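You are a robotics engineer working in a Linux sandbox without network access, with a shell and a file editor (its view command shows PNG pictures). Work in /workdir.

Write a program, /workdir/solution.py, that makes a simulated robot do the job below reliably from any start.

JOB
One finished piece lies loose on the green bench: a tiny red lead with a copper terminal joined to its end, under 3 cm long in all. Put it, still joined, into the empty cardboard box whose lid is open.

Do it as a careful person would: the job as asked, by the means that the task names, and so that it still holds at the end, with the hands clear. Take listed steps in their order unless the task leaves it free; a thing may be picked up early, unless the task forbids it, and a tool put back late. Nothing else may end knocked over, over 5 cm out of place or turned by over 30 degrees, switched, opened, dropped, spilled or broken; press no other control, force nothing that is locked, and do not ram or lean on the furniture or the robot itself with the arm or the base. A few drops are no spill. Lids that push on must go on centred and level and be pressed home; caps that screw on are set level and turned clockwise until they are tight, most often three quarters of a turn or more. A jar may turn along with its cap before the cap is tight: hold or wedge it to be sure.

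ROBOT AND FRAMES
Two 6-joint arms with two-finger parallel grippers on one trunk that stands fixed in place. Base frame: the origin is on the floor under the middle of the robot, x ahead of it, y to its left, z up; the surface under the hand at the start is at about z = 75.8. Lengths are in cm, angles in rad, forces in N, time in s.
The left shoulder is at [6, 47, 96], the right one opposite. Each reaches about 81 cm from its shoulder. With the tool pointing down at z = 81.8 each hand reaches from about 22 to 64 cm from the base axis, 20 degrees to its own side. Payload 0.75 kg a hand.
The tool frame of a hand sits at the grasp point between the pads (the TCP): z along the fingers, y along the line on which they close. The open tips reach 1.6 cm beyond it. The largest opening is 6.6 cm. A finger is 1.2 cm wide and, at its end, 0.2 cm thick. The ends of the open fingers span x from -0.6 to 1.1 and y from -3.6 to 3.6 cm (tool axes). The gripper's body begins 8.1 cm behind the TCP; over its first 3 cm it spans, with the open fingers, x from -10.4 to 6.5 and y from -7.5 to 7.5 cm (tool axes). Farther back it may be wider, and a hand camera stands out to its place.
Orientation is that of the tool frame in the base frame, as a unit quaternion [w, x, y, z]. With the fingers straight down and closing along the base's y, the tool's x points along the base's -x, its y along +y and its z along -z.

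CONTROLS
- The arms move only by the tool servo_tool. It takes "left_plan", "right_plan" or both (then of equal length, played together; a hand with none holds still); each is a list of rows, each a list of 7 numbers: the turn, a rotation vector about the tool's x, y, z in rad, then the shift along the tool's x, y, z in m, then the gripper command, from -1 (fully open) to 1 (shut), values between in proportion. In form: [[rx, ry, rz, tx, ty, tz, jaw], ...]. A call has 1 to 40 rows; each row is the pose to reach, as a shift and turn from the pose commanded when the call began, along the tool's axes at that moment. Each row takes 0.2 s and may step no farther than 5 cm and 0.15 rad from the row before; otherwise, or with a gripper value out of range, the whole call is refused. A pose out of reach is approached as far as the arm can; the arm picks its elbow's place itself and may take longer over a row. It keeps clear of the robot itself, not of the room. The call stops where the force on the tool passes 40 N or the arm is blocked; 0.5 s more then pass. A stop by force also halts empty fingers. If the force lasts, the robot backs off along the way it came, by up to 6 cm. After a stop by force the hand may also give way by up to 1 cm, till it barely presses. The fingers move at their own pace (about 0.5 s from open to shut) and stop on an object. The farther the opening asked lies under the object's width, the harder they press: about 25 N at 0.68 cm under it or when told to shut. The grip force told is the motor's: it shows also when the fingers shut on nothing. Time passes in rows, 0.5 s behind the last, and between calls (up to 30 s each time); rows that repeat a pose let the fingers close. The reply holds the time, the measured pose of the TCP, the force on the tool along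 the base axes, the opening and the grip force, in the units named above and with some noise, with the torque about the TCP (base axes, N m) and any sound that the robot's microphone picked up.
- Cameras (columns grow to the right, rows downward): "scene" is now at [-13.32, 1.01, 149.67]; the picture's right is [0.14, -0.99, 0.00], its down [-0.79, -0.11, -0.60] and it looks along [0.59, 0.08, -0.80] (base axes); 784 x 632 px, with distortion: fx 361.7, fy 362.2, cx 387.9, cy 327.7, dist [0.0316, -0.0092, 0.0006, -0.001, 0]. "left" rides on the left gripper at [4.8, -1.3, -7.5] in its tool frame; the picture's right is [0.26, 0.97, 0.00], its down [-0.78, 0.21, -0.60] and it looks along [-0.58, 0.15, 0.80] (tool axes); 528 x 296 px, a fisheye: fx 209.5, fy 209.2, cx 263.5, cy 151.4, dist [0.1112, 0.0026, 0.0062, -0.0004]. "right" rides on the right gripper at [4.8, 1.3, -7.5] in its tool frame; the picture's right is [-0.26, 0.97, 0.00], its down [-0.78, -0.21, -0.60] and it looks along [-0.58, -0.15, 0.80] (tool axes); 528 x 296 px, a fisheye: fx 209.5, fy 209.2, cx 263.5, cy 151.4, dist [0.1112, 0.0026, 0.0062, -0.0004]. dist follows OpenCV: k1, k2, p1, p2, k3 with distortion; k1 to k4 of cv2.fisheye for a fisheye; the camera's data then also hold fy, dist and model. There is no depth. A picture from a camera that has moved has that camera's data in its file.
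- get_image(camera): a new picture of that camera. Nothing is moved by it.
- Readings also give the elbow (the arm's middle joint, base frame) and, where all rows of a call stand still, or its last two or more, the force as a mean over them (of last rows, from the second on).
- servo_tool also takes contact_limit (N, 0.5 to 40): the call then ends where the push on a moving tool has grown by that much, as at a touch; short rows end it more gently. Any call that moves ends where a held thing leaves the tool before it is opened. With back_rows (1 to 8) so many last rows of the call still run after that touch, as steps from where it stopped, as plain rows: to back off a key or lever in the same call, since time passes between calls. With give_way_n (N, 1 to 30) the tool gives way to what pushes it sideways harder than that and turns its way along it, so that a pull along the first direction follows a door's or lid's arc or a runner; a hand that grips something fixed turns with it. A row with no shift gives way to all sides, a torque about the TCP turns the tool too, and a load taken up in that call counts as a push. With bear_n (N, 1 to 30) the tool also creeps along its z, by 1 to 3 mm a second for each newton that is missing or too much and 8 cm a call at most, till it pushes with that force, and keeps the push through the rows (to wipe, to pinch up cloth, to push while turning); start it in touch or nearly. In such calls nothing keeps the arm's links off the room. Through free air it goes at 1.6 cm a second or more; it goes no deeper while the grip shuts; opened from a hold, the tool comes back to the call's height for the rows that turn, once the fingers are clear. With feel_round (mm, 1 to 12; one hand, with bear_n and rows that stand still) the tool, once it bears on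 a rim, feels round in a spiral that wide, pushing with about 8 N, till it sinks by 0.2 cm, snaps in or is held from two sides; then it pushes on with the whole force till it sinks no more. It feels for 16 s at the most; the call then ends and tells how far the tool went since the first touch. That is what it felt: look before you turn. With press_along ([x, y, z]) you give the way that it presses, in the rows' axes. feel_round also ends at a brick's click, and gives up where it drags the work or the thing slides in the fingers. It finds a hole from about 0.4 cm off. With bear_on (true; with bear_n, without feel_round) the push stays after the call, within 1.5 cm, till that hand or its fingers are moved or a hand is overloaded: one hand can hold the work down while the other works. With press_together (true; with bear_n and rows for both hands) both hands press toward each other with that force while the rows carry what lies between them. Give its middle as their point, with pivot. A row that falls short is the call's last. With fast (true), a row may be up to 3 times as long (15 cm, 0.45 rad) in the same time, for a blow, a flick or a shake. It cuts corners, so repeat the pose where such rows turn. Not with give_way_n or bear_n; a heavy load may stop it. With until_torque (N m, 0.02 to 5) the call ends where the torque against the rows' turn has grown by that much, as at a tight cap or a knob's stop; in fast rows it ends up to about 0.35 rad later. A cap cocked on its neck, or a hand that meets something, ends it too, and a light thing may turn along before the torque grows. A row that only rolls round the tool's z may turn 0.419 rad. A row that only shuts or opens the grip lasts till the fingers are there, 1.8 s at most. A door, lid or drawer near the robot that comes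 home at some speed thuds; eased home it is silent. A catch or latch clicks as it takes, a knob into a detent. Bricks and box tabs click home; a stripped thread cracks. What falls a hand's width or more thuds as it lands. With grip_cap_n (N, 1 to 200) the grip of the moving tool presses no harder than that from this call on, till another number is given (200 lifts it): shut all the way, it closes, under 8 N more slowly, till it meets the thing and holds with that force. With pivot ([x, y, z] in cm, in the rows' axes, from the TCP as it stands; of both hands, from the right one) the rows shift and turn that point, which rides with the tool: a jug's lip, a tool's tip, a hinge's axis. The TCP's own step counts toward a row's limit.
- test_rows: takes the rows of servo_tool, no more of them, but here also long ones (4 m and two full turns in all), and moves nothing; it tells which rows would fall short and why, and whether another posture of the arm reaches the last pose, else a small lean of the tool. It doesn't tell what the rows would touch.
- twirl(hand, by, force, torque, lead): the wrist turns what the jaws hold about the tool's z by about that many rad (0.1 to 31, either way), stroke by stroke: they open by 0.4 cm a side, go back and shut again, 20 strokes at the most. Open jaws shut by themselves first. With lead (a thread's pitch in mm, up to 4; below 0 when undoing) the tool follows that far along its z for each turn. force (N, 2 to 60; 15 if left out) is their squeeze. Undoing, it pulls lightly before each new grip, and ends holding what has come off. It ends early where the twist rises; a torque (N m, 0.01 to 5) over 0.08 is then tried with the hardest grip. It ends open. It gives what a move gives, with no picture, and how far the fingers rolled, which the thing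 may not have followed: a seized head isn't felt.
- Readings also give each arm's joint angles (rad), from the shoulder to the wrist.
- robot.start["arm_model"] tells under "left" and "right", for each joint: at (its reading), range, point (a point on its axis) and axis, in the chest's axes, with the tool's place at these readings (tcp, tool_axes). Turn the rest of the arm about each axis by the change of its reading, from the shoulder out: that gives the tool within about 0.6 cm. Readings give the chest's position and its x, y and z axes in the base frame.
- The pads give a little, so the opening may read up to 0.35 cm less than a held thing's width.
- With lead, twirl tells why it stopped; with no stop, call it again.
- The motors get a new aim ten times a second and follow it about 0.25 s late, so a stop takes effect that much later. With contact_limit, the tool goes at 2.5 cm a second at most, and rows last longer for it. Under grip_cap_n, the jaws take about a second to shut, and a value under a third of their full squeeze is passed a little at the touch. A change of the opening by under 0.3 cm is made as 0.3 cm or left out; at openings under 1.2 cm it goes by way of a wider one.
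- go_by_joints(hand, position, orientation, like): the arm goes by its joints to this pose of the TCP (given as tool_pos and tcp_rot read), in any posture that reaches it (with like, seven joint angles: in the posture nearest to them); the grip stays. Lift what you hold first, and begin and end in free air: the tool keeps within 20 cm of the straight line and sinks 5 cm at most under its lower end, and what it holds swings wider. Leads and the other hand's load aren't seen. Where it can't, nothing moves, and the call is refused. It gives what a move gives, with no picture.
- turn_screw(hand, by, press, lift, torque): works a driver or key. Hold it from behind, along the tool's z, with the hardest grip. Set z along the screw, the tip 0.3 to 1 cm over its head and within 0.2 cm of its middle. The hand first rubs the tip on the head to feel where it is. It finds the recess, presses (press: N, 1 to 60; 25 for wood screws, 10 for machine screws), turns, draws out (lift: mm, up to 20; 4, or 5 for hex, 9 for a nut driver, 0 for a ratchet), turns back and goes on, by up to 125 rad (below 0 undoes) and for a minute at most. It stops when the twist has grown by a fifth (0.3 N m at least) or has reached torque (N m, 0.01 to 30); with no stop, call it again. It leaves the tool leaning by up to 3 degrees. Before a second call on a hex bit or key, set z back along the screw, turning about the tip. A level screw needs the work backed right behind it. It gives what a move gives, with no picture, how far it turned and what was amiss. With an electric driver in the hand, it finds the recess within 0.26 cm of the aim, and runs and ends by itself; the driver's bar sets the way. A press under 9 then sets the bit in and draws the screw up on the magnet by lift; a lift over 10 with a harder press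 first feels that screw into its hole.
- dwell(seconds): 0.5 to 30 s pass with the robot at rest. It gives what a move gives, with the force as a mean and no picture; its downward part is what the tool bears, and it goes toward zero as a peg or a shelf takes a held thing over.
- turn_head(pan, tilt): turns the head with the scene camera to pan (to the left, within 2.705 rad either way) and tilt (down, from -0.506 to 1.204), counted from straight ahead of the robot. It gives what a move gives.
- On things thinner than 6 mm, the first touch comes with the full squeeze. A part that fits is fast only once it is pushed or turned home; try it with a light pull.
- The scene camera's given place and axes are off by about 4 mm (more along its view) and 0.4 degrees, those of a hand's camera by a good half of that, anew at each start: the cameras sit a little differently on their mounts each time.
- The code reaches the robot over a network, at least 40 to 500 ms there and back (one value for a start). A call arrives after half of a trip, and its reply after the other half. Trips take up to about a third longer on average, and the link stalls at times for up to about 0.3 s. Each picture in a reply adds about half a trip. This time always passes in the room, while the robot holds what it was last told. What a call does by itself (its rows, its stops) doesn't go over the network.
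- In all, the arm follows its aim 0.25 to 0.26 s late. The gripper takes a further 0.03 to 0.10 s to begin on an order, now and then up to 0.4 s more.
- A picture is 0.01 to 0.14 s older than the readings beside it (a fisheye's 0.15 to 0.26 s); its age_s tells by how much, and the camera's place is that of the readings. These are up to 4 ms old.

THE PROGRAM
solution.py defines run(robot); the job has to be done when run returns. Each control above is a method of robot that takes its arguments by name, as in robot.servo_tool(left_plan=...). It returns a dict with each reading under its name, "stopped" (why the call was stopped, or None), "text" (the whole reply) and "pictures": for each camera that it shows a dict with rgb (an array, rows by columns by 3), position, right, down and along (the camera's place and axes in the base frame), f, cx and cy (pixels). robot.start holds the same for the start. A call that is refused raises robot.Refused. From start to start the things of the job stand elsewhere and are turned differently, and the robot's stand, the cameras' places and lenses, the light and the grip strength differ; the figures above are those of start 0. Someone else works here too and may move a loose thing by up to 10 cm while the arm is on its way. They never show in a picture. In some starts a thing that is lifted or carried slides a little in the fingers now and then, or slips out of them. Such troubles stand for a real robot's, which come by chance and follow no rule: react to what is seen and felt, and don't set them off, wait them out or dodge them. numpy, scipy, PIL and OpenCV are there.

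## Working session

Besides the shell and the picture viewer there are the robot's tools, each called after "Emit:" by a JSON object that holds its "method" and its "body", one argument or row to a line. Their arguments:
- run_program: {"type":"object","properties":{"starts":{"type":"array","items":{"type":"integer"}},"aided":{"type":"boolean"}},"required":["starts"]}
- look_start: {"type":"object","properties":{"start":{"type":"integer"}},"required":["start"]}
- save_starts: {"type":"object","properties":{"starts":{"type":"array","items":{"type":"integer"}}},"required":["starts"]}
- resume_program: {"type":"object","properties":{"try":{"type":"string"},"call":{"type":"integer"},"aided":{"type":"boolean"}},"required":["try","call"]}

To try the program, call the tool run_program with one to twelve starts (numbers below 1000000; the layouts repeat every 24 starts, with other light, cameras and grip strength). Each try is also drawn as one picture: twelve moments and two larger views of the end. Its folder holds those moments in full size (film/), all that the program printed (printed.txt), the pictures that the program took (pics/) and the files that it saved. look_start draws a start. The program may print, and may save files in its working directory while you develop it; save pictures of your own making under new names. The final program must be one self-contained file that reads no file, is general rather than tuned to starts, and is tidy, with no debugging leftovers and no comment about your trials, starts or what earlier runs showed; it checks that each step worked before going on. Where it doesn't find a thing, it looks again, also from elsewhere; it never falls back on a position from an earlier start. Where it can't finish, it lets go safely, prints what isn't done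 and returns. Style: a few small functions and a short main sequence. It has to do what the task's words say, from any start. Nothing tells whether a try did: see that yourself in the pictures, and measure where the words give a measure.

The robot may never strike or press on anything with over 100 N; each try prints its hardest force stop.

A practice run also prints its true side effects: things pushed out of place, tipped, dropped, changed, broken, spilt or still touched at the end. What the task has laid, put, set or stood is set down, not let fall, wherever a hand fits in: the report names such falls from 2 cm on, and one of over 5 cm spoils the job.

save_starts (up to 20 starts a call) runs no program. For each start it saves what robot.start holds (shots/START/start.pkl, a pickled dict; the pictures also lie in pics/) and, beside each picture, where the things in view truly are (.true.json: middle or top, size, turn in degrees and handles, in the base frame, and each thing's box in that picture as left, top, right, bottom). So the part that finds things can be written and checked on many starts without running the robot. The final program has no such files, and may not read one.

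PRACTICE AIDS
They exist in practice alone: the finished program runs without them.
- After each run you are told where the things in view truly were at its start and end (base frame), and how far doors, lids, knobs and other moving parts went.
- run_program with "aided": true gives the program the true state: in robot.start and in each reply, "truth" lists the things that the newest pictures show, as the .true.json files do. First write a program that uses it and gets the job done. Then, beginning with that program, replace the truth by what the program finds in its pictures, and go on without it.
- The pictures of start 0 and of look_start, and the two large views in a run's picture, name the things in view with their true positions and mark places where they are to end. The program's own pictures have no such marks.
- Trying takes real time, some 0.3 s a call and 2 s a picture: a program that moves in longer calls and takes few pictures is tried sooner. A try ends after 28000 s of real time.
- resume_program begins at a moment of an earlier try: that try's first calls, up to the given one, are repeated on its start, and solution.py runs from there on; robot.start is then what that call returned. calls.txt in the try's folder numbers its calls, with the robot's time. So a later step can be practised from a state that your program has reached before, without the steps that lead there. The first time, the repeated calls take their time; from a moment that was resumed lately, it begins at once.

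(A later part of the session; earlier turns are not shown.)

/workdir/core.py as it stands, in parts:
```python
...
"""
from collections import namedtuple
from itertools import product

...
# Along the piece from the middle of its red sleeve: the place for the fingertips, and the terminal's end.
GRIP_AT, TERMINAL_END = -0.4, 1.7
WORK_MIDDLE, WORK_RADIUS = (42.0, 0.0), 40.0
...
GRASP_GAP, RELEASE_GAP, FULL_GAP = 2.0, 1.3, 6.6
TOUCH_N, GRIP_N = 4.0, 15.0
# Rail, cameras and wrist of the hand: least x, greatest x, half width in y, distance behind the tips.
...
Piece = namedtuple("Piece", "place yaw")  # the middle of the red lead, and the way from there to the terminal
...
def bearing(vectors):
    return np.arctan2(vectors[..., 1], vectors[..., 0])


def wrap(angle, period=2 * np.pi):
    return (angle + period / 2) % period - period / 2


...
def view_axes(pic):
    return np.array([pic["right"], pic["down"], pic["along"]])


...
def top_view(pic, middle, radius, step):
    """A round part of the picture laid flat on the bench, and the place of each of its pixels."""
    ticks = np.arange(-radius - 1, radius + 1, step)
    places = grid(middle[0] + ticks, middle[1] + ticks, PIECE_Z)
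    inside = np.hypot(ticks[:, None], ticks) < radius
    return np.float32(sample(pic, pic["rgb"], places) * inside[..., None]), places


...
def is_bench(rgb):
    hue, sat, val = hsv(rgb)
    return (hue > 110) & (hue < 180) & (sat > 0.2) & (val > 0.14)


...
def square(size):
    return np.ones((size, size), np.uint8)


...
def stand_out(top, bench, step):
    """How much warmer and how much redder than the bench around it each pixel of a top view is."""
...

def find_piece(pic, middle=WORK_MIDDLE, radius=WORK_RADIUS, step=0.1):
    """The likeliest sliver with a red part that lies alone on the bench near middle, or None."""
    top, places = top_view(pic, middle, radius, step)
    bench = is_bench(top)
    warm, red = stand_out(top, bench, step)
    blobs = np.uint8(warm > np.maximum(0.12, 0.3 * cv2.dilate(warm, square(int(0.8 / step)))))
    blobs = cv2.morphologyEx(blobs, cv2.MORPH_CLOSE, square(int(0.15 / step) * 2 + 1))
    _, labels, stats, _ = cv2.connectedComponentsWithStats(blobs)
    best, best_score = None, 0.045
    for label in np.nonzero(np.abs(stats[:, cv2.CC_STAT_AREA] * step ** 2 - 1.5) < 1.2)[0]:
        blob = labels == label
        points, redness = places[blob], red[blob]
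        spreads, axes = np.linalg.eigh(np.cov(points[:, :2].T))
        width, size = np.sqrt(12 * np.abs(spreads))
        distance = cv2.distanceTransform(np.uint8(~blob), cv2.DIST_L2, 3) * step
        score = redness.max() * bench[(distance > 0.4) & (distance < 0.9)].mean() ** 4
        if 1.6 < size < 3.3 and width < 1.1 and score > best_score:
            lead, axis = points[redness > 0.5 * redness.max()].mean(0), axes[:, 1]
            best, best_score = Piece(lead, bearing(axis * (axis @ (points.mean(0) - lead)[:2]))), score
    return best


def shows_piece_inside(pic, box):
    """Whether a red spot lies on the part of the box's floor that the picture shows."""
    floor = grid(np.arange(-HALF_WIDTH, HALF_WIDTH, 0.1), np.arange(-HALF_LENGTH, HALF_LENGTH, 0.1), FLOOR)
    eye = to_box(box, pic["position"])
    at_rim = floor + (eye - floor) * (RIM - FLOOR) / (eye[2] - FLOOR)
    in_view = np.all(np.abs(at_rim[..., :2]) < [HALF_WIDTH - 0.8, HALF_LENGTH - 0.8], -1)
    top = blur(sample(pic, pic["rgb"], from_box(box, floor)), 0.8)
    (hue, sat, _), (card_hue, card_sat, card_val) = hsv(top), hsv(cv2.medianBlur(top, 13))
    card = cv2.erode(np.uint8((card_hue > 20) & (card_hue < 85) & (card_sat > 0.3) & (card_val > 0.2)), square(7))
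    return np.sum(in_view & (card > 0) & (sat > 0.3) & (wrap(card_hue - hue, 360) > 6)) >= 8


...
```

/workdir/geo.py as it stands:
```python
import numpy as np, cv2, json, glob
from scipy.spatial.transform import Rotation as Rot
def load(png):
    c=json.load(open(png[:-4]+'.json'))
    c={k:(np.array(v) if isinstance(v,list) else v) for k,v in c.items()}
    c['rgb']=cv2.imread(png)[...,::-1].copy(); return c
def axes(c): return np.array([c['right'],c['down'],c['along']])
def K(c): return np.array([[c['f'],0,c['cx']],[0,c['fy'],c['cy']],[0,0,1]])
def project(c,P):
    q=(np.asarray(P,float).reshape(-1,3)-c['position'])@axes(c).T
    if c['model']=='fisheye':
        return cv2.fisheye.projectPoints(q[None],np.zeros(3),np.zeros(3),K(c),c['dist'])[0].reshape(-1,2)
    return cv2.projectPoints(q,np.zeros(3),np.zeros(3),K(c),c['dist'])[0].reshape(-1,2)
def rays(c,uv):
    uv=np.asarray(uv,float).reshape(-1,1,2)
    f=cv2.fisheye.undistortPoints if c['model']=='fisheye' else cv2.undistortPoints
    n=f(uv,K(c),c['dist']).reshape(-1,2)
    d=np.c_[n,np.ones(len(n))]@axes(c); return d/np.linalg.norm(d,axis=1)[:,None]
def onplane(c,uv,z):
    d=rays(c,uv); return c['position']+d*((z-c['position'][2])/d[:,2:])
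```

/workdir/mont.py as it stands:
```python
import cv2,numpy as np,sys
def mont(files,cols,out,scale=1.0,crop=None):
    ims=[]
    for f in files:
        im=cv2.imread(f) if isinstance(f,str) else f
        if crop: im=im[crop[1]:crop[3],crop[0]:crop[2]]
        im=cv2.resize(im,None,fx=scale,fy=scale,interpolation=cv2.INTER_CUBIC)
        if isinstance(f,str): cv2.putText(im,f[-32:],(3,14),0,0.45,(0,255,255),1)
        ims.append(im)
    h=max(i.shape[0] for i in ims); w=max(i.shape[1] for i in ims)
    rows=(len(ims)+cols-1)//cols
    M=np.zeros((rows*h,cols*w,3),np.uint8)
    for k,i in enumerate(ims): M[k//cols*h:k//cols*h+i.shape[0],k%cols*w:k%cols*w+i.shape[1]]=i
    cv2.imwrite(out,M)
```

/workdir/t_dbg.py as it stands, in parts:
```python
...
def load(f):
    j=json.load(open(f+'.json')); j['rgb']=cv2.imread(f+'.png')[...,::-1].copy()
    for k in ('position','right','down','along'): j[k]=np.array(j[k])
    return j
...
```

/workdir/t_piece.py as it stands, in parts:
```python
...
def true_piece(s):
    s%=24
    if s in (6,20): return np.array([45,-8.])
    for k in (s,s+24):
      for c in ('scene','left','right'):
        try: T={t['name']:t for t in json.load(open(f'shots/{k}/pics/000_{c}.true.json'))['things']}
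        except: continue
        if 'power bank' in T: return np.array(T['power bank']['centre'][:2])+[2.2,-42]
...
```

View /workdir/v/a.png

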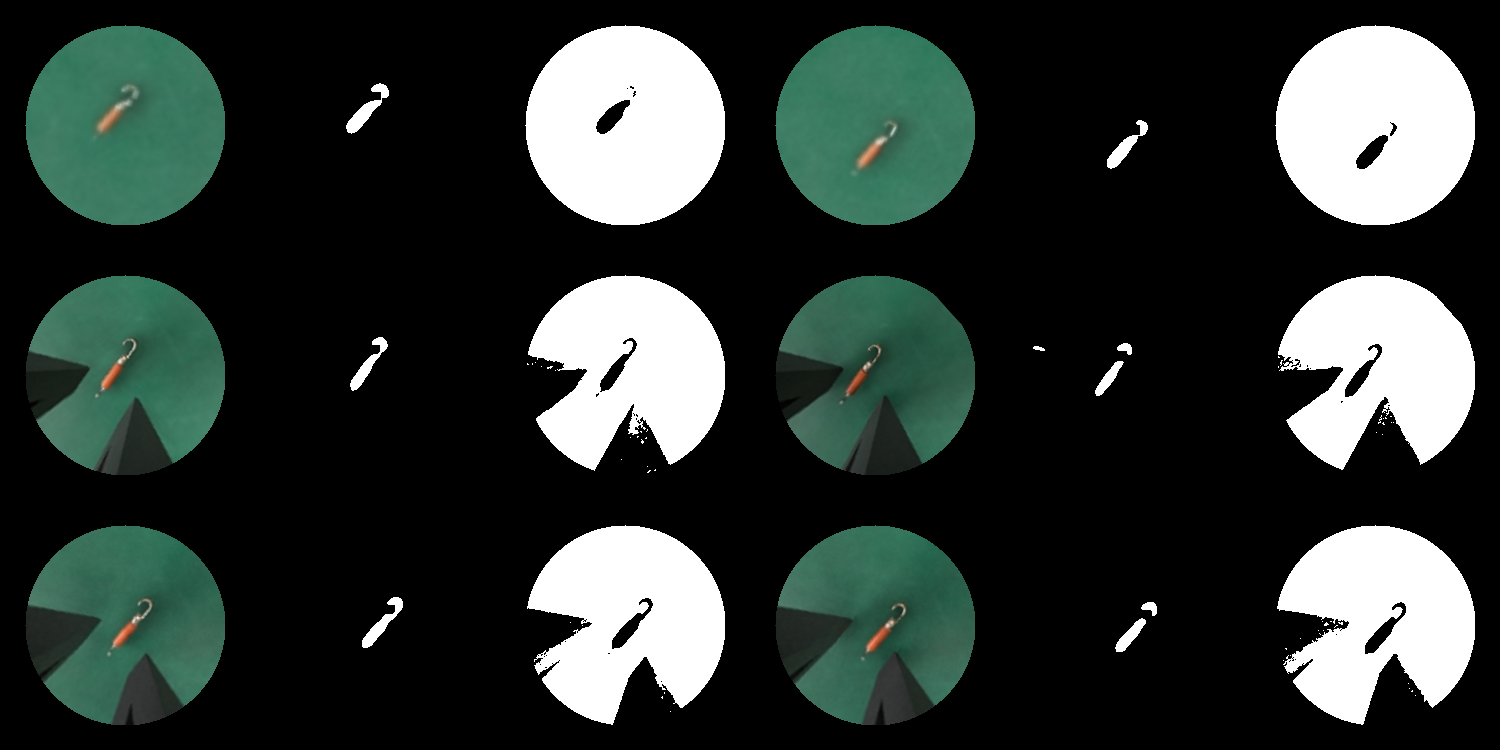

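```bash
cd /workdir && grep -h "heard" runs/011_*/printed.txt runs/010_*/printed.txt | cut -c1-400 | head; cat t_plan.py; cat t_piece.py | head -30; cat t_scene.py | head -40; cat summ.py
```

```text
from vis import *
from t_piece import true_piece
import boxm,time
np.set_printoptions(suppress=True,precision=1)
for s in range(24):
    b=Box(*boxm.true_box(s)); P=true_piece(s); yaw=0
    if s==6: P,yaw=(44.5,-8.4),-.785
    if s==20: P,yaw=(44,-1.3),-.785
    piece=Piece(np.r_[P,PIECE_Z],yaw,1)
    for side in ('left','right'):
        t=time.time()
        g,cg=plan_grasp(side,piece,b); r,cr=plan_release(side,b)
        lean=lambda p:np.degrees(np.hypot(*p[4:]))
        print(f'{s:2d} {side:5s} sum {cg+cr:5.1f} | grasp cost {cg:5.1f} yaw {np.degrees(g[3]):5.0f} lean {lean(g):3.0f} room {clearance(g[None],GRASP_GAP,box_shell(b))[0]:4.1f} | release cost {cr:5.1f} spot {to_box(b,r[:3])} yaw-box {np.degrees(r[3]-b.yaw):5.0f} roll {np.degrees(r[3]-bearing(wrist_offset(side,r))):4.0f} lean {lean(r):3.0f} room {clearance(r[None],RELEASE_GAP,box_shell(b))[0]:4.1f}  t {time.time()-t:.1f}')
from vis import *
import geo,boxm,time,sys,json
def true_piece(s):
    s%=24
    if s in (6,20): return np.array([45,-8.])
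    for k in (s,s+24):
      for c in ('scene','left','right'):
        try: T={t['name']:t for t in json.load(open(f'shots/{k}/pics/000_{c}.true.json'))['things']}
        except: continue
        if 'power bank' in T: return np.array(T['power bank']['centre'][:2])+[2.2,-42]
f=lambda p:'(%.1f,%.1f) al %.2f L %.1f T %.1f red %.2f warm %.2f yaw %.0f'%(*p['place'][:2],p['alone'],p['length'],p['thick'],p['red'],p['warm'],p['yaw'])
if __name__=='__main__':
  for s in range(40):
    c=geo.load(f'shots/{s}/pics/000_scene.png'); t=time.time()
    P=find_pieces(c,[50,10],60,0.1); T=true_piece(s)
    hit=[p for p in P if np.linalg.norm(p['place'][:2]-T)<(2 if s%24 not in (6,20) else 6)]
    oth=[p for p in P if not any(p is h for h in hit) and p['alone']>0.7 and 1<p['length']<4]
    print(s,'%.1f'%(time.time()-t),T,[f(p) for p in hit],'  OTHERS',[f(p) for p in oth[:2]])
from core import *
import geo,boxm,time
from t_piece import true_piece
class R:
    def __init__(s,c): s.c=c
    def get_image(s,camera): return {'pictures':{camera:s.c}}
for s in range(40):
    c=geo.load(f'shots/{s}/pics/000_scene.png'); t=time.time()
    b=find_box(R(c)); T=np.array(boxm.true_box(s)); t1=time.time()-t
    e=lambda b:[round(float(v),2) for v in (b.x-T[0],b.y-T[1],(np.degrees(b.yaw-T[2])+180)%360-180)]
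    P=find_pieces(c,T,45,0.1)
    print(s,b and e(b),'%.1f %.1f'%(t1,time.time()-t-t1),true_piece(s),['(%.1f,%.1f) %.0f red %.2f'%(*p.place[:2],np.degrees(p.yaw)%180,p.redness) for p in P])
import json,pickle,sys,glob,os
for s in sorted(int(os.path.basename(p)) for p in glob.glob('shots/*')):
    d=pickle.load(open(f'shots/{s}/start.pkl','rb'))
    T={}
    for c in ('scene','left','right'):
        for t in json.load(open(f'shots/{s}/pics/000_{c}.true.json'))['things']:
            T.setdefault(t['name'],t)
    print(s,'L',d['left_tool_pos'],'R',d['right_tool_pos'],d['head pan, tilt'],d['chest position'])
    for n in ('joined copper terminal','joined red lead','packing box','packing box lid'):
        t=T.get(n)
        if t: print('    ',n,{k:v for k,v in t.items() if k not in('name','box','moves','shut_open')})
    print('     others',[ (n,T[n]['centre'][:2]) for n in T if not n.startswith(('joined','packing'))])
```

```bash
cd /workdir && for r in runs/019_*; do echo $r; cat $r/printed.txt | cut -c1-150; done; python -c "
import json;print(json.dumps(json.load(open('shots/0/pics/000_scene.true.json')))[:2500])"
```

```text
runs/019_start1
0 r at -0.56/-0.30 skew 179 dip 26 side -0 to 0.00 gap 0.26 F 9/9 dz -0.02 z 79.1 |-|-|-|-
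1 r at -0.41/-0.10 skew 175 dip 25 side 2 to 0.00 gap 0.28 F 9/9 dz 0.03 z 79.3 |-|-|-|-
2 r at -0.56/-0.37 skew 174 dip 28 side 3 to 0.00 gap 0.28 F 9/8 dz -0.02 z 79.3 |-|-|-|-
3 r at -0.34/0.02 skew -176 dip 27 side -2 to 0.00 gap 0.26 F 12/13 dz -0.03 z 79.2 |-|-|-|-
4 r at -0.46/-0.40 skew 174 dip 27 side 3 to 0.00 gap 0.26 F 8/9 dz 0.14 z 79.3 |-|-|-|-
5 r at -0.18/-0.32 skew 174 dip 27 side 4 to 0.00 gap 0.26 F 7/8 dz -0.05 z 79.3 |-|-|-|-
6 r at -0.48/-0.26 skew -175 dip 23 side -1 to 0.00 gap 0.25 F 8/9 dz -0.01 z 79.4 |-|-|-|-
7 r at -0.60/0.04 skew -177 dip 27 side -0 to 0.00 gap 0.26 F 12/12 dz -0.03 z 79.3 |-|-|-|-
8 r at -0.11/0.35 skew 172 dip 24 side 5 to 0.00 gap 0.28 F 9/9 dz -0.10 z 79.5 |-|pop|-|-
9 r at -0.62/0.16 skew 172 dip 23 side 4 to 0.00 gap 0.28 F 7/8 dz -0.04 z 79.5 |-|-|-|-
lost
runs/019_start11
0 r at -0.06/0.24 skew -180 dip 24 side -0 to 0.00 gap 0.28 F 9/9 dz -0.00 z 79.1 |-|-|-|-
1 r at -0.31/0.03 skew 174 dip 22 side 2 to 0.00 gap 0.28 F 8/8 dz -0.05 z 79.2 |-|-|-|-
2 r at -0.39/-0.23 skew 172 dip 22 side 3 to 0.00 gap 0.28 F 8/8 dz 0.02 z 79.3 |-|-|-|-
3 r at -0.34/-0.00 skew -176 dip 21 side -2 to 0.00 gap 0.28 F 8/8 dz -0.02 z 79.2 |-|-|-|-
4 r at -0.56/0.08 skew -178 dip 28 side -0 to 0.00 gap 0.25 F 11/12 dz 0.02 z 79.1 |-|-|-|-
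5 r at -0.41/-0.36 skew 176 dip 23 side 2 to 0.00 gap 0.28 F 9/9 dz -0.05 z 79.1 |-|-|-|-
6 r at -0.03/0.55 skew 179 dip 25 side 1 to 0.00 gap 0.28 F 8/8 dz 0.01 z 79.2 |-|-|-|-
7 r at -0.53/-0.51 skew -178 dip 21 side -0 to 0.00 gap 0.00 F 4/4 dz -0.02 z 76.2 |-|-|-|-
8 r at -0.37/0.25 skew 3 dip 25 side 0 to 0.00 gap 0.28 F 8/8 dz -0.04 z 78.7 |-|-|-|-
runs/019_start13
0 r at -0.38/-0.04 skew 177 dip 6 side 1 to 0.00 gap 0.34 F 9/9 dz -0.01 z 79.3 |-|-|-|-
1 r at -0.37/-0.56 skew 180 dip 6 side 2 to 0.00 gap 0.36 F 10/9 dz -0.03 z 79.3 |-|-|-|-
2 r at -0.16/-0.46 skew -178 dip 6 side 1 to 0.00 gap 0.29 F 6/6 dz -0.01 z 79.3 |-|-|-|-
3 r at -0.25/0.04 skew -171 dip 5 side 2 to 0.00 gap 0.29 F 8/8 dz -0.01 z 79.3 |-|-|-|-
4 r at -0.47/0.03 skew -180 dip 6 side 1 to 0.00 gap 0.29 F 8/9 dz -0.02 z 79.4 |-|-|-|-
5 r at -0.41/-0.24 skew 176 dip 6 side 2 to 0.00 gap 0.29 F 8/9 dz -0.00 z 79.4 |-|-|-|-
6 r at -0.48/0.28 skew 179 dip 6 side 2 to 0.00 gap 0.29 F 8/8 dz -0.02 z 79.4 |-|-|-|-
7 r at -0.02/0.01 skew 176 dip 6 side 2 to 0.00 gap 0.24 F 13/12 dz -0.01 z 79.5 |-|-|-|-
8 r at -0.49/-0.03 skew 174 dip 5 side 1 to 0.00 gap 0.29 F 7/7 dz 0.02 z 79.4 |-|-|-|-
9 r at -0.01/-0.13 skew 179 dip 6 side 1 to 0.00 gap 0.29 F 6/6 dz -0.02 z 79.3 |-|-|-|-
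10 r at -0.28/-0.05 skew 176 dip 6 side 2 to 0.00 gap 0.29 F 8/8 dz -0.03 z 79.2 |-|-|-|-
11 r at -0.31/0.05 skew 175 dip 6 side 1 to 0.00 gap 0.29 F 8/8 dz 0.01 z 79.3 |-|-|-|-
runs/019_start3
0 l at -0.74/0.64 skew -178 dip 23 side -3 to 0.00 gap 0.32 F 7/8 dz -0.03 z 78.5 |-|-|-|-
1 l at -0.54/0.17 skew 1 dip 21 side -1 to 0.00 gap 0.28 F 8/8 dz 0.01 z 78.6 |-|-|-|-
2 l at -0.28/-0.00 skew 4 dip 26 side 2 to 0.00 gap 0.00 F 0/0 dz -0.08 z 76.2 |-|-|-|-
3 l at 0.78/-0.22 skew 1 dip 26 side -1 to 0.00 gap 0.00 F 2/2 dz -0.11 z 76.2 |-|-|-|-
4 l at 0.89/0.29 skew 6 dip 27 side 2 to 0.00 gap 0.00 F 6/6 dz -0.01 z 76.2 |-|-|-|-
5 l at -0.55/0.55 skew -4 dip 21 side -1 to 0.00 gap 0.00 F 3/3 dz -0.02 z 76.2 |-|-|-|-
6 l at -0.42/-0.04 skew 16 dip 4 side 4 to 0.00 gap 0.28 F 8/8 dz -0.06 z 78.6 |-|-|-|-
7 l at -0.01/0.25 skew 1 dip 3 side 3 to 0.00 gap 0.28 F 8/8 dz -0.06 z 78.8 |-|-|-|-
8 l at -0.13/-0.01 skew -10 dip 3 side 4 to 0.00 gap 0.28 F 10/10 dz -0.10 z 78.7 |-|-|-|-
9 l at -0.54/-0.37 skew 6 dip 3 side 5 to 0.00 gap 0.36 F 8/8 dz -0.07 z 78.4 |-|-|-|-
10 l at -0.09/-0.24 skew 6 dip 2 side 5 to 0.00 gap 0.28 F 9/8 dz -0.07 z 78.8 |-|-|-|-
11 l at -0.53/-0.12 skew -1 dip 1 side 5 to 0.00 gap 0.28 F 9/8 dz -0.05 z 78.6 |-|-|-|-
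runs/019_start6
0 r at -0.46/0.28 skew -177 dip 6 side 1 to 0.00 gap 0.32 F 10/9 dz 0.01 z 78.4 |-|-|-|-
1 r at -0.63/-0.05 skew -175 dip 6 side 2 to 0.00 gap 0.30 F 9/9 dz -0.00 z 78.4 |-|-|-|-
2 r at -0.47/0.09 skew -170 dip 6 side 3 to 0.00 gap 0.36 F 6/5 dz -0.02 z 78.6 |-|-|-|-
3 r at -0.39/-0.30 skew -179 dip 6 side 3 to 0.00 gap 0.29 F 10/9 dz -0.01 z 78.4 |-|-|-|-
4 r at -0.62/0.09 skew -168 dip 6 side 4 to 0.00 gap 0.34 F 9/9 dz -0.04 z 78.7 |-|-|-|-
5 r at -0.40/0.18 skew -165 dip 6 side 4 to 0.00 gap 0.27 F 9/10 dz -0.07 z 79.0 |-|-|-|-
{"time_s": 0.0, "things": [{"name": "joined copper terminal", "centre": [37.0, -5.0, 76.3], "size": [0.5, 0.3, 1.1], "yaw": 0.0, "tilt": 87, "foot_top_z": [76.0, 76.5]}, {"name": "packing box", "centre": [42.7, 19.5, 79.2], "size": [9.0, 15.0, 6.5], "yaw": -12.0, "tilt": 0, "foot_top_z": [76.0, 82.5], "box": [304, 280, 376, 337]}, {"name": "packing box lid", "centre": [45.6, 33.5, 86.4], "handles": [[46.9, 39.5, 89.9]], "moves": "turns", "axis": [-0.98, 0.2, 0.0], "pivot": [44.2, 26.8, 82.5], "now": 150.0, "shut_open": [0.0, 150.0], "box": [247, 245, 320, 305]}, {"name": "joined red lead", "centre": [38.1, -4.9, 76.2], "size": [0.3, 0.5, 1.8], "yaw": 0.0, "tilt": 87, "foot_top_z": [76.0, 76.4]}, {"name": "power bank", "centre": [35.5, 37.0, 77.1], "size": [9.5, 5.0, 2.2], "yaw": -98.0, "tilt": 0, "foot_top_z": [76.0, 78.2], "box": [244, 315, 288, 342]}, {"name": "used blue glove", "centre": [46.7, 47.0, 81.3], "corners": [[51.4, 46.1, 82.8], [47.8, 50.7, 80.0], [41.9, 46.9, 81.1], [44.2, 42.6, 82.7]], "top_z": 85.3, "box": [227, 260, 251, 284]}, {"name": "teal scrap pail", "centre": [46.4, 47.4, 81.3], "size": [12.7, 12.4, 10.6], "yaw": -90.0, "tilt": 0, "foot_top_z": [76.0, 86.5], "box": [202, 247, 261, 307]}, {"name": "earphone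 cord", "centre": [46.1, 36.2, 76.1], "corners": [[54.9, 30.0, 76.2], [39.4, 44.8, 76.3], [39.4, 44.8, 76.3], [54.0, 29.9, 76.2]], "top_z": 76.3, "box": [243, 296, 293, 315]}, {"name": "earphone", "centre": [39.3, 46.2, 76.7], "size": [2.8, 1.3, 1.3], "yaw": -85.0, "tilt": 1, "foot_top_z": [76.0, 77.3], "box": [230, 311, 243, 316]}, {"name": "tea bottle cap", "centre": [53.3, 60.7, 93.3], "size": [7.8, 7.8, 1.8], "yaw": -162.0, "tilt": 0, "foot_top_z": [92.4, 94.2], "box": [159, 206, 197, 233]}, {"name": "parts scale tare button", "centre": [58.4, 5.5, 77.9], "handles": [[58.4, 5.5, 78.1]], "moves": "slides", "axis": [0.0, 0.0, -1.0], "now": -0.0, "shut_open": [0.0, 0.2], "box": [400, 272, 407, 276]}]}
```

```bash
cd /workdir && grep -rh "heard\|SOUND" runs/*/printed.txt runs/*/trace.txt runs/*/calls.txt 2>/dev/null | cut -c1-300 | sort | uniq -c | sort -rn | head; grep -l "{'" runs/*/printed.txt | head; python - <<'EOF'
import pickle
d=pickle.load(open('/workdir/shots/0/start.pkl','rb'))
print(d.keys()); print(d.get('text','')[:1500])
EOF
cat runs/008_start20/trace.txt | cut -c1-220 | tail -32
```

```text
      6       SOUND ['heard: pop']
      4       SOUND ['heard: snap']
      2       SOUND ['heard: pop, thud']
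      1 0.3 0.52 0.0 104.5 [33.97, -4.63, 77.78] [2.2, 1.9, 0.7] stopped in row 1 (right hand): the force on the tool passed its limit at 72 N (the readings are from after the stop); the commanded pose is now the measured one ['heard: pop, thud']
runs/003_start0/printed.txt
dict_keys(['stopped', 'text', 'time', 'left_tool_pos', 'left_tcp_rot', 'left_force', 'left_moment', 'left_finger_gap', 'left_grasp_force', 'left_joint angles', 'left_elbow', 'right_tool_pos', 'right_tcp_rot', 'right_force', 'right_moment', 'right_finger_gap', 'right_grasp_force', 'right_joint angles', 'right_elbow', 'chest position', 'chest axes', 'head pan, tilt', 'pictures', 'arm_model'])
time: 0.0
left_tool_pos: [36.23, 29.07, 111.55]
left_tcp_rot: [-0.004, 0.001, 1.0, 0.003]
left_force: [0.1, 0.8, -0.3]
left_moment: [-0.01, 0.0, -0.02]
left_finger_gap: 6.59
left_grasp_force: 0.1
left_joint angles: [0.536, -0.003, 0.0, 1.391, 0.0, 1.765, 0.534]
left_elbow: [11.02, 44.0, 126.0]
right_tool_pos: [28.51, -5.53, 106.7]
right_tcp_rot: [-0.003, -0.001, 1.0, -0.004]
right_force: [-0.3, -0.2, -0.1]
right_moment: [0.02, -0.01, 0.0]
right_finger_gap: 6.59
right_grasp_force: 0.1
right_joint angles: [1.073, 0.433, 0.0, 0.939, 0.002, 1.78, 1.07]
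right_elbow: [14.59, -31.19, 120.7]
chest position: [-0.01, -0.0, 96.0]
chest axes: [[1.0, -0.0002, 0.0], [0.0002, 1.0, 0.0], [0.0, 0.0, 1.0]]
head pan, tilt: [0.136, 0.93]
#39 settle(left, [ 63.19   5.22  78.41 -24.7  -20.   -27.2 ], 17.00, 1.50) -> True 
      truth [('terminal', [54.6, 9.7, 93.2], ''), ('box', [59.6, 3.2, 79.2], -22.0), ('lead', [55.5, 9.3, 93.7], '')]
#40 align_to_box(left, Box(60.10,3.71,337.6)) -> True err [ 4.9 -4.9 -5.2] [ 0.16  0.08 -0.03] sd [0.6 0.5 0.7] [0.15 0.21 0.15]
#40 plan_release(left, Box(60.10,3.71,337.6)) -> [[ 62.26   3.02  78.3  -26.2  -24.3  -23.7 ], 9.11] 
#41 move(left, [ 57.47   7.94  88.5  -26.2  -24.3  -23.7 ]) -> True off [-0.08  0.17  2.08 -0.4  -1.1  -1.2 ] F [-16.2, 11.7, 0.3] d 53.4 gap 0.42/8.6 t 54.2
#42 move(left, [ 57.47   7.94  88.5  -26.2  -24.3  -23.7 ]) -> True off [ 0.14 -0.1  -0.05  0.4  -0.4  -0.1 ] F [-18.9, 12.2, 0.2] d 53.8 gap 0.42/9.3 t 55.2
#42 settle(left, [ 62.26   3.02  78.3  -26.2  -24.3  -23.7 ], 12.50, 0.80) -> True 
      truth [('terminal', [57.0, 6.9, 88.2], ''), ('box', [59.6, 3.2, 79.2], -22.0), ('lead', [57.9, 6.6, 88.6], '')]
#43 align_to_box(left, Box(60.10,3.71,337.6)) -> True err [ 5.2 -4.7 -5.1] [-0.11  0.    0.01] sd [0.6 0.5 0.6] [0.12 0.18 0.12]
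#44 move(left, [ 59.58   5.77  84.   -26.2  -24.3  -23.7 ]) -> True off [ 0.39  0.13  0.09  0.1  -0.1  -0.5 ] F [-21.2, 15.9, 1.2] d 56.2 gap 0.42/8.7 t 56.8
#45 move(left, [ 59.58   5.77  84.   -26.2  -24.3  -23.7 ]) -> True off [ 0.18  0.08  0.01 -0.1   0.1  -0.  ] F [-16.1, 10.7, 0.1] d 56.2 gap 0.42/8.8 t 57.8
#45 settle(left, [ 62.26   3.02  78.3  -26.2  -24.3  -23.7 ], 8.00, 0.40) -> True 
      truth [('terminal', [59.4, 4.9, 83.7], ''), ('box', [59.6, 3.2, 79.2], -22.0), ('lead', [60.3, 4.6, 84.2], '')]
#46 align_to_box(left, Box(60.10,3.71,337.6)) -> True err [ 5.2 -4.7 -5. ] [-0.19 -0.1  -0.03] sd [0.6 0.6 0.6] [0.1  0.1  0.08]
#47 move(left, [ 60.75   4.56  81.5  -26.2  -24.3  -23.7 ]) -> True off [-0.32 -0.03 -0.   -0.1   0.2   0.2 ] F [-20.1, 14.2, 2.1] d 57.4 gap 0.42/9.3 t 59.1
#47 settle(left, [ 62.26   3.02  78.3  -26.2  -24.3  -23.7 ], 5.50, 0.40) -> True 
#48 move(left, [ 61.32   3.98  80.3  -26.2  -24.3  -23.7 ]) -> True off [-0.11 -0.12  0.07 -0.2  -0.1   0.3 ] F [-26.4, 17.2, 2.2] d 58.3 gap 0.42/8.3 t 60.2
#48 settle(left, [ 62.26   3.02  78.3  -26.2  -24.3  -23.7 ], 4.30, 0.40) -> True 
      SOUND ['heard: pop']
#49 move(left, [ 62.26   3.02  78.3  -26.2  -24.3  -23.7 ]) -> True off [ 0.24  0.    0.11  0.2  -0.3   0.  ] F [-27.4, 18.6, 4.6] d 59.7 gap 0.42/8.7 t 61.9
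      SOUND ['heard: snap']
#50 move_grip_cap_n(left, [ 62.49   3.02  78.41 -26.   -24.7  -23.7 ]) -> True off [ 0.03  0.02 -0.04 -0.1   0.2  -0.  ] F [-23.0, 17.1, 3.6] d 59.7 gap 1.32/0.0 t 64.1
#50 let_go(left, [ 62.26   3.02  78.3  -26.2  -24.3  -23.7 ]) -> True 
#50 put_in_box(left, Box(60.10,3.71,337.6)) -> True 
#51 move(left, [ 63.05   2.66  81.24 -26.1  -25.8  -25.6 ]) -> True off [-0.41  0.38 -2.75  0.3   1.4   1.3 ] F [22.2, -15.7, -5.4] d 59.7 gap 1.32/0.0 t 65.1
#52 move(left, [ 59.4    6.26  85.   -26.1  -24.5  -23.7 ]) -> True off [-0.15 -0.16 -0.01  0.3   0.3  -0.  ] F [23.7, -17.9, -3.7] d 55.8 gap 1.32/0.0 t 66.8
      truth [('terminal', [61.9, 2.5, 76.6], ''), ('box', [59.9, 3.1, 79.2], -22.0), ('lead', [63.0, 2.2, 76.6], '')]
#53 shows_piece_inside(pic, Box(60.10,3.71,337.6)) -> True 
#53 deliver(left, Box(59.77,3.71,336.9)) -> True 
#54 move(left, [ 59.57   5.87  87.68 -25.8  -25.5  -25.6 ]) -> True off [-0.05  0.09 -0.25 -0.3  -0.    0.6 ] F [0.1, -0.9, -7.5] d 55.8 gap 1.32/0.1 t 67.9
#55 move(left, [ 55.49   9.93  93.   -25.8  -24.2  -23.7 ]) -> True off [ 0.08 -0.11  0.73 -0.   -0.7  -0.9 ] F [17.5, -12.9, -2.2] d 52.2 gap 1.32/0.0 t 69.5
#56 move(left, [ 23.    40.89 106.     0.     0.     0.  ]) -> True off [-0.11  0.23  0.61 -0.4  -1.7  -1.6 ] F [8.2, -2.3, 5.1] d 36.9 gap 1.32/0.0 t 72.6
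```

```bash
cd /workdir && cp core.py core_v4.py && python - <<'EOF'
import re
s=open('core.py').read()
def rep(a,b,n=1):
    global s
    assert s.count(a)==n,(s.count(a),a)
    s=s.replace(a,b)

rep('''from collections import namedtuple
''','''import re
from collections import namedtuple
''')
rep('GRIP_AT, TERMINAL_END = -0.4, 1.7','GRIP_AT, TERMINAL_END = -0.35, 1.7')
rep('TOUCH_N, GRIP_N = 4.0, 15.0','TOUCH_N, GRIP_N = 4.0, 8.0')

# piece finder: bridge wider gaps, accept the sleeve alone at close range
old=s[s.index('def find_piece('):s.index('def shows_piece_inside')]
new='''def find_piece(pic, middle=WORK_MIDDLE, radius=WORK_RADIUS, step=0.1, shortest=1.6):
    """The likeliest sliver with a red part that lies alone on the bench near middle, or None."""
    top, places = top_view(pic, middle, radius, step)
    bench = is_bench(top)
    warm, red = stand_out(top, bench, step)
    marks = warm > np.maximum(0.12, 0.25 * cv2.dilate(warm, square(int(0.8 / step))))
    _, labels = cv2.connectedComponents(cv2.dilate(np.uint8(marks), square(int(0.19 / step) * 2 + 1)))
    best, best_score = None, 0.045
    for label in np.nonzero(np.abs(np.bincount(labels[marks]) * step ** 2 - 1.5) < 1.2)[0]:
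        blob = marks & (labels == label)
        points, redness = places[blob], red[blob]
        spreads, axes = np.linalg.eigh(np.cov(points[:, :2].T))
        width, size = np.sqrt(12 * np.abs(spreads))
        distance = cv2.distanceTransform(np.uint8(~blob), cv2.DIST_L2, 3) * step
        score = redness.max() * bench[(distance > 0.4) & (distance < 0.9)].mean() ** 4
        if shortest < size < 3.3 and width < 1.1 and score > best_score:
            lead, axis = points[redness > 0.5 * redness.max()].mean(0), axes[:, 1]
            best, best_score = Piece(lead, bearing(axis * (axis @ (points.mean(0) - lead)[:2]))), score
    return best


def follow_piece(pic, piece):
    """The piece near where it was, from so close that the fingers may hide or shade its terminal; or None."""
    seen = find_piece(pic, piece.place, 4, 0.04, shortest=0.9)
    return seen and Piece(seen.place, piece.yaw + wrap(seen.yaw - piece.yaw, np.pi))


'''
rep(old,new)
open('core.py','w').write(s)
EOF
cat > t2.py <<'EOF'
import glob,pickle,sys,numpy as np,importlib,geo
import core,core_v4
from t_piece import true_piece
np.set_printoptions(suppress=True,precision=2)
f=lambda p:p and '(%.1f,%.1f) %4.0f'%(*p.place[:2],np.degrees(p.yaw))
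for s in range(40):
    c=geo.load(f'shots/{s}/pics/000_scene.png')
    print(s,true_piece(s),f(core_v4.find_piece(c)),'|',f(core.find_piece(c)))
EOF
python t2.py
```

```text
0 [37.7 -5. ] (38.4,-3.9) -178 | (38.4,-3.9) -178
1 [ 32.7 -10. ] (33.0,-10.1) -178 | (33.0,-10.1) -177
2 [ 27.7 -10. ] (28.3,-9.6) -177 | (28.3,-9.6) -177
3 [32.7 -5. ] (33.2,-4.6) -179 | (33.2,-4.6)  180
4 [ 32.7 -15. ] (32.8,-14.7)  179 | (32.8,-14.7)  178
5 [ 37.7 -10. ] (37.9,-10.2)  178 | (37.9,-10.2)  178
6 [45. -8.] (45.3,-9.1)  138 | (45.3,-9.1)  138
7 [ 32.7 -10. ] (33.4,-9.8)  179 | (33.4,-9.8) -180
8 [ 37.7 -15. ] (38.1,-15.1)  179 | (38.1,-15.1)  179
9 [32.7 -5. ] (33.9,-4.3) -179 | (33.9,-4.3) -179
10 [ 27.7 -10. ] (28.1,-10.4)  178 | (28.1,-10.4)  178
11 [ 32.7 -15. ] (32.8,-15.1)  179 | (32.8,-15.1)  180
12 [ 32.7 -15. ] (32.3,-15.0) -179 | (32.3,-15.0) -180
13 [ 32.7 -15. ] (32.7,-15.4)  177 | (32.7,-15.4)  177
14 [37.7 -5. ] (38.3,-4.5) -178 | (38.3,-4.5) -178
15 [ 32.7 -10. ] (33.1,-10.1) -179 | (33.1,-10.1) -177
16 [27.7 -5. ] (28.6,-4.9)  179 | (28.7,-4.9)  179
17 [ 37.7 -15. ] (38.1,-14.9) -178 | (38.1,-14.9) -178
18 [ 32.7 -10. ] (34.1,-10.1) -180 | (34.1,-10.1) -180
19 [37.7 -5. ] (37.6,-4.6) -177 | (37.6,-4.6) -178
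20 [45. -8.] (44.1,-1.6)  137 | (44.1,-1.6)  137
21 [ 27.7 -15. ] (28.0,-15.2) -178 | (28.0,-15.2) -178
22 [ 37.7 -10. ] (38.6,-9.9) -179 | (38.6,-9.9) -180
23 [32.7 -5. ] (33.0,-5.0) -176 | (33.0,-5.0) -177
24 [37.7 -5. ] (38.0,-5.7)  180 | (38.0,-5.7) -180
25 [ 32.7 -10. ] (32.8,-10.6)  179 | (32.8,-10.6)  179
26 [ 27.7 -10. ] (29.1,-10.3) -178 | (29.1,-10.3) -178
27 [32.7 -5. ] (33.0,-4.0) -179 | (33.0,-4.0) -180
28 [ 32.7 -15. ] (33.8,-14.5) -179 | (33.8,-14.5) -179
29 [ 37.7 -10. ] (38.3,-9.3)  179 | (38.3,-9.3)  179
30 [45. -8.] (44.2,-8.4)  137 | (44.2,-8.4)  137
31 [ 32.7 -10. ] (33.0,-9.2)  179 | (33.0,-9.2)  179
32 [ 37.7 -15. ] (37.6,-15.6)  178 | (37.6,-15.6)  178
33 [32.7 -5. ] (32.9,-4.3) -178 | (32.9,-4.3) -178
34 [ 27.7 -10. ] (28.0,-10.4) -180 | (28.0,-10.4) -180
35 [ 32.7 -15. ] (33.7,-15.1) -180 | (33.7,-15.1) -180
36 [ 32.7 -15. ] (32.9,-15.0)  180 | (32.8,-15.0) -180
37 [ 32.7 -15. ] (32.7,-14.6)  180 | (32.7,-14.6)  179
38 [37.7 -5. ] (38.5,-4.8)  178 | (38.5,-4.8)  178
39 [ 32.7 -10. ] (34.2,-10.6)  180 | (34.2,-10.6) -179
```

```bash
cd /workdir && cat > t3.py <<'EOF'
import glob,sys,numpy as np,collections
from t_dbg import load
import core,core_v4
from multiprocessing import Pool
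def one(fn):
    p=load(fn[:-4])
    h=p['position'][2]-76
    if h>30: return None
    # place where the fingers point
    side=1 if 'left' in fn else -1
    A=np.array([[0.26*side,0.97,0],[-0.78,0.21*side,-0.6],[-0.58,0.15*side,0.8]])
    R=core.view_axes(p).T@A
    tip=p['position']+R@(core.TIP-np.array([4.8,-1.3*side,-7.5]))
    m=tip+R[:,2]*(76.2-tip[2])/R[2,2]
    a=core_v4.find_piece(p,m,7,0.04); b=core.find_piece(p,m,7,0.04); c=core.find_piece(p,m,4,0.04,0.9)
    return fn,tip[2]-76,a,b,c
if __name__=='__main__':
    fs=[f for r in ('007','008','011','017','018','019') for f in sorted(glob.glob(f'runs/{r}_*/pics/*_left.png')+glob.glob(f'runs/{r}_*/pics/*_right.png')) if '/000_' not in f]
    print(len(fs))
    R=[r for r in Pool(8).map(one,fs) if r]
    C=collections.Counter()
    for fn,h,a,b,c in R:
        C[(bool(a),bool(b),bool(c))]+=1
        if a and not b: print('lost',fn,round(h,1))
        if a and b and abs(core.wrap(a.yaw-b.yaw))>0.15: print('yaw',fn,round(h,1),np.degrees(core.wrap(a.yaw-b.yaw)).round())
    print(C)
    import pickle; pickle.dump([(fn,h,bool(a),bool(b),bool(c)) for fn,h,a,b,c in R],open('/tmp/t3.pkl','wb'))
EOF
nproc; time python t3.py
```

```text
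2
1406
lost runs/011_start13/pics/059_right.png 0.1
lost runs/011_start13/pics/062_right.png 0.1
lost runs/011_start13/pics/097_right.png 0.0
lost runs/011_start13/pics/130_right.png 0.1
lost runs/017_start11/pics/072_right.png 0.2
lost runs/017_start11/pics/075_right.png 3.3
lost runs/017_start11/pics/115_right.png 0.1
lost runs/017_start11/pics/197_right.png 2.4
lost runs/017_start11/pics/205_right.png 0.2
lost runs/017_start13/pics/027_right.png 3.1
yaw runs/017_start13/pics/091_right.png 0.1 -14.0
lost runs/017_start13/pics/112_right.png 0.1
lost runs/018_start11/pics/066_right.png 2.7
lost runs/018_start11/pics/072_right.png 0.3
lost runs/018_start11/pics/074_right.png 0.3
lost runs/018_start11/pics/161_right.png 0.2
lost runs/018_start13/pics/045_right.png 0.1
yaw runs/019_start1/pics/176_right.png 0.5 180.0
lost runs/019_start11/pics/070_right.png 0.3
lost runs/019_start11/pics/156_right.png 0.2
lost runs/019_start13/pics/029_right.png 3.2
lost runs/019_start13/pics/051_right.png 3.2
lost runs/019_start13/pics/239_right.png 0.0
lost runs/019_start3/pics/143_left.png 0.5
lost runs/019_start6/pics/028_right.png 2.4
lost runs/019_start6/pics/075_right.png 2.6
Counter({(True, True, True): 1082, (False, False, False): 197, (False, False, True): 53, (False, True, True): 36, (True, False, False): 23, (True, True, False): 8, (True, False, True): 1})
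real	1m34.426s
user	2m32.561s
sys	0m34.198s
```

```bash
cd /workdir && cat > t1.py <<'EOF'
from t_dbg import *
import core
from mont import mont
def aim(p,fn):
    side=1 if 'left' in fn else -1
    A=np.array([[0.26*side,0.97,0],[-0.78,0.21*side,-0.6],[-0.58,0.15*side,0.8]])
    R=core.view_axes(p).T@A
    tip=p['position']+R@(core.TIP-np.array([4.8,-1.3*side,-7.5]))
    return tip+R[:,2]*(76.2-tip[2])/R[2,2]
def view(fn,step=0.04):
    p=load(fn[:-4]); m=aim(p,fn)
    top, places = top_view(p, m, 3, step)
    bench = is_bench(top); warm, red = stand_out(top, bench, step)
    marks = warm > np.maximum(0.12, 0.25 * cv2.dilate(warm, square(int(0.8 / step))))
    im=np.hstack([np.uint8(255*(top/255)**0.7)[...,::-1],np.uint8(np.dstack([bench*90,marks*255,np.clip(red*500,0,255)]))]).copy()
    cv2.putText(im,fn[5:-4].replace('/pics',''),(3,12),0,0.4,(0,255,255),1)
    return im
if __name__=='__main__':
    L='''011_start13/pics/059_right 011_start13/pics/097_right 017_start11/pics/072_right 017_start11/pics/075_right 017_start11/pics/197_right 017_start13/pics/027_right 017_start13/pics/091_right 018_start11/pics/066_right 018_start11/pics/072_right 019_start1/pics/176_right 019_start11/pics/070_right 019_start13/pics/029_right 019_start13/pics/239_right 019_start3/pics/143_left 019_start6/pics/028_right 019_start6/pics/075_right'''.split()
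    mont([view('runs/'+n+'.png') for n in L],4,'v/a.png',1.0)
EOF
python t1.py
```

```text
(no output)
```

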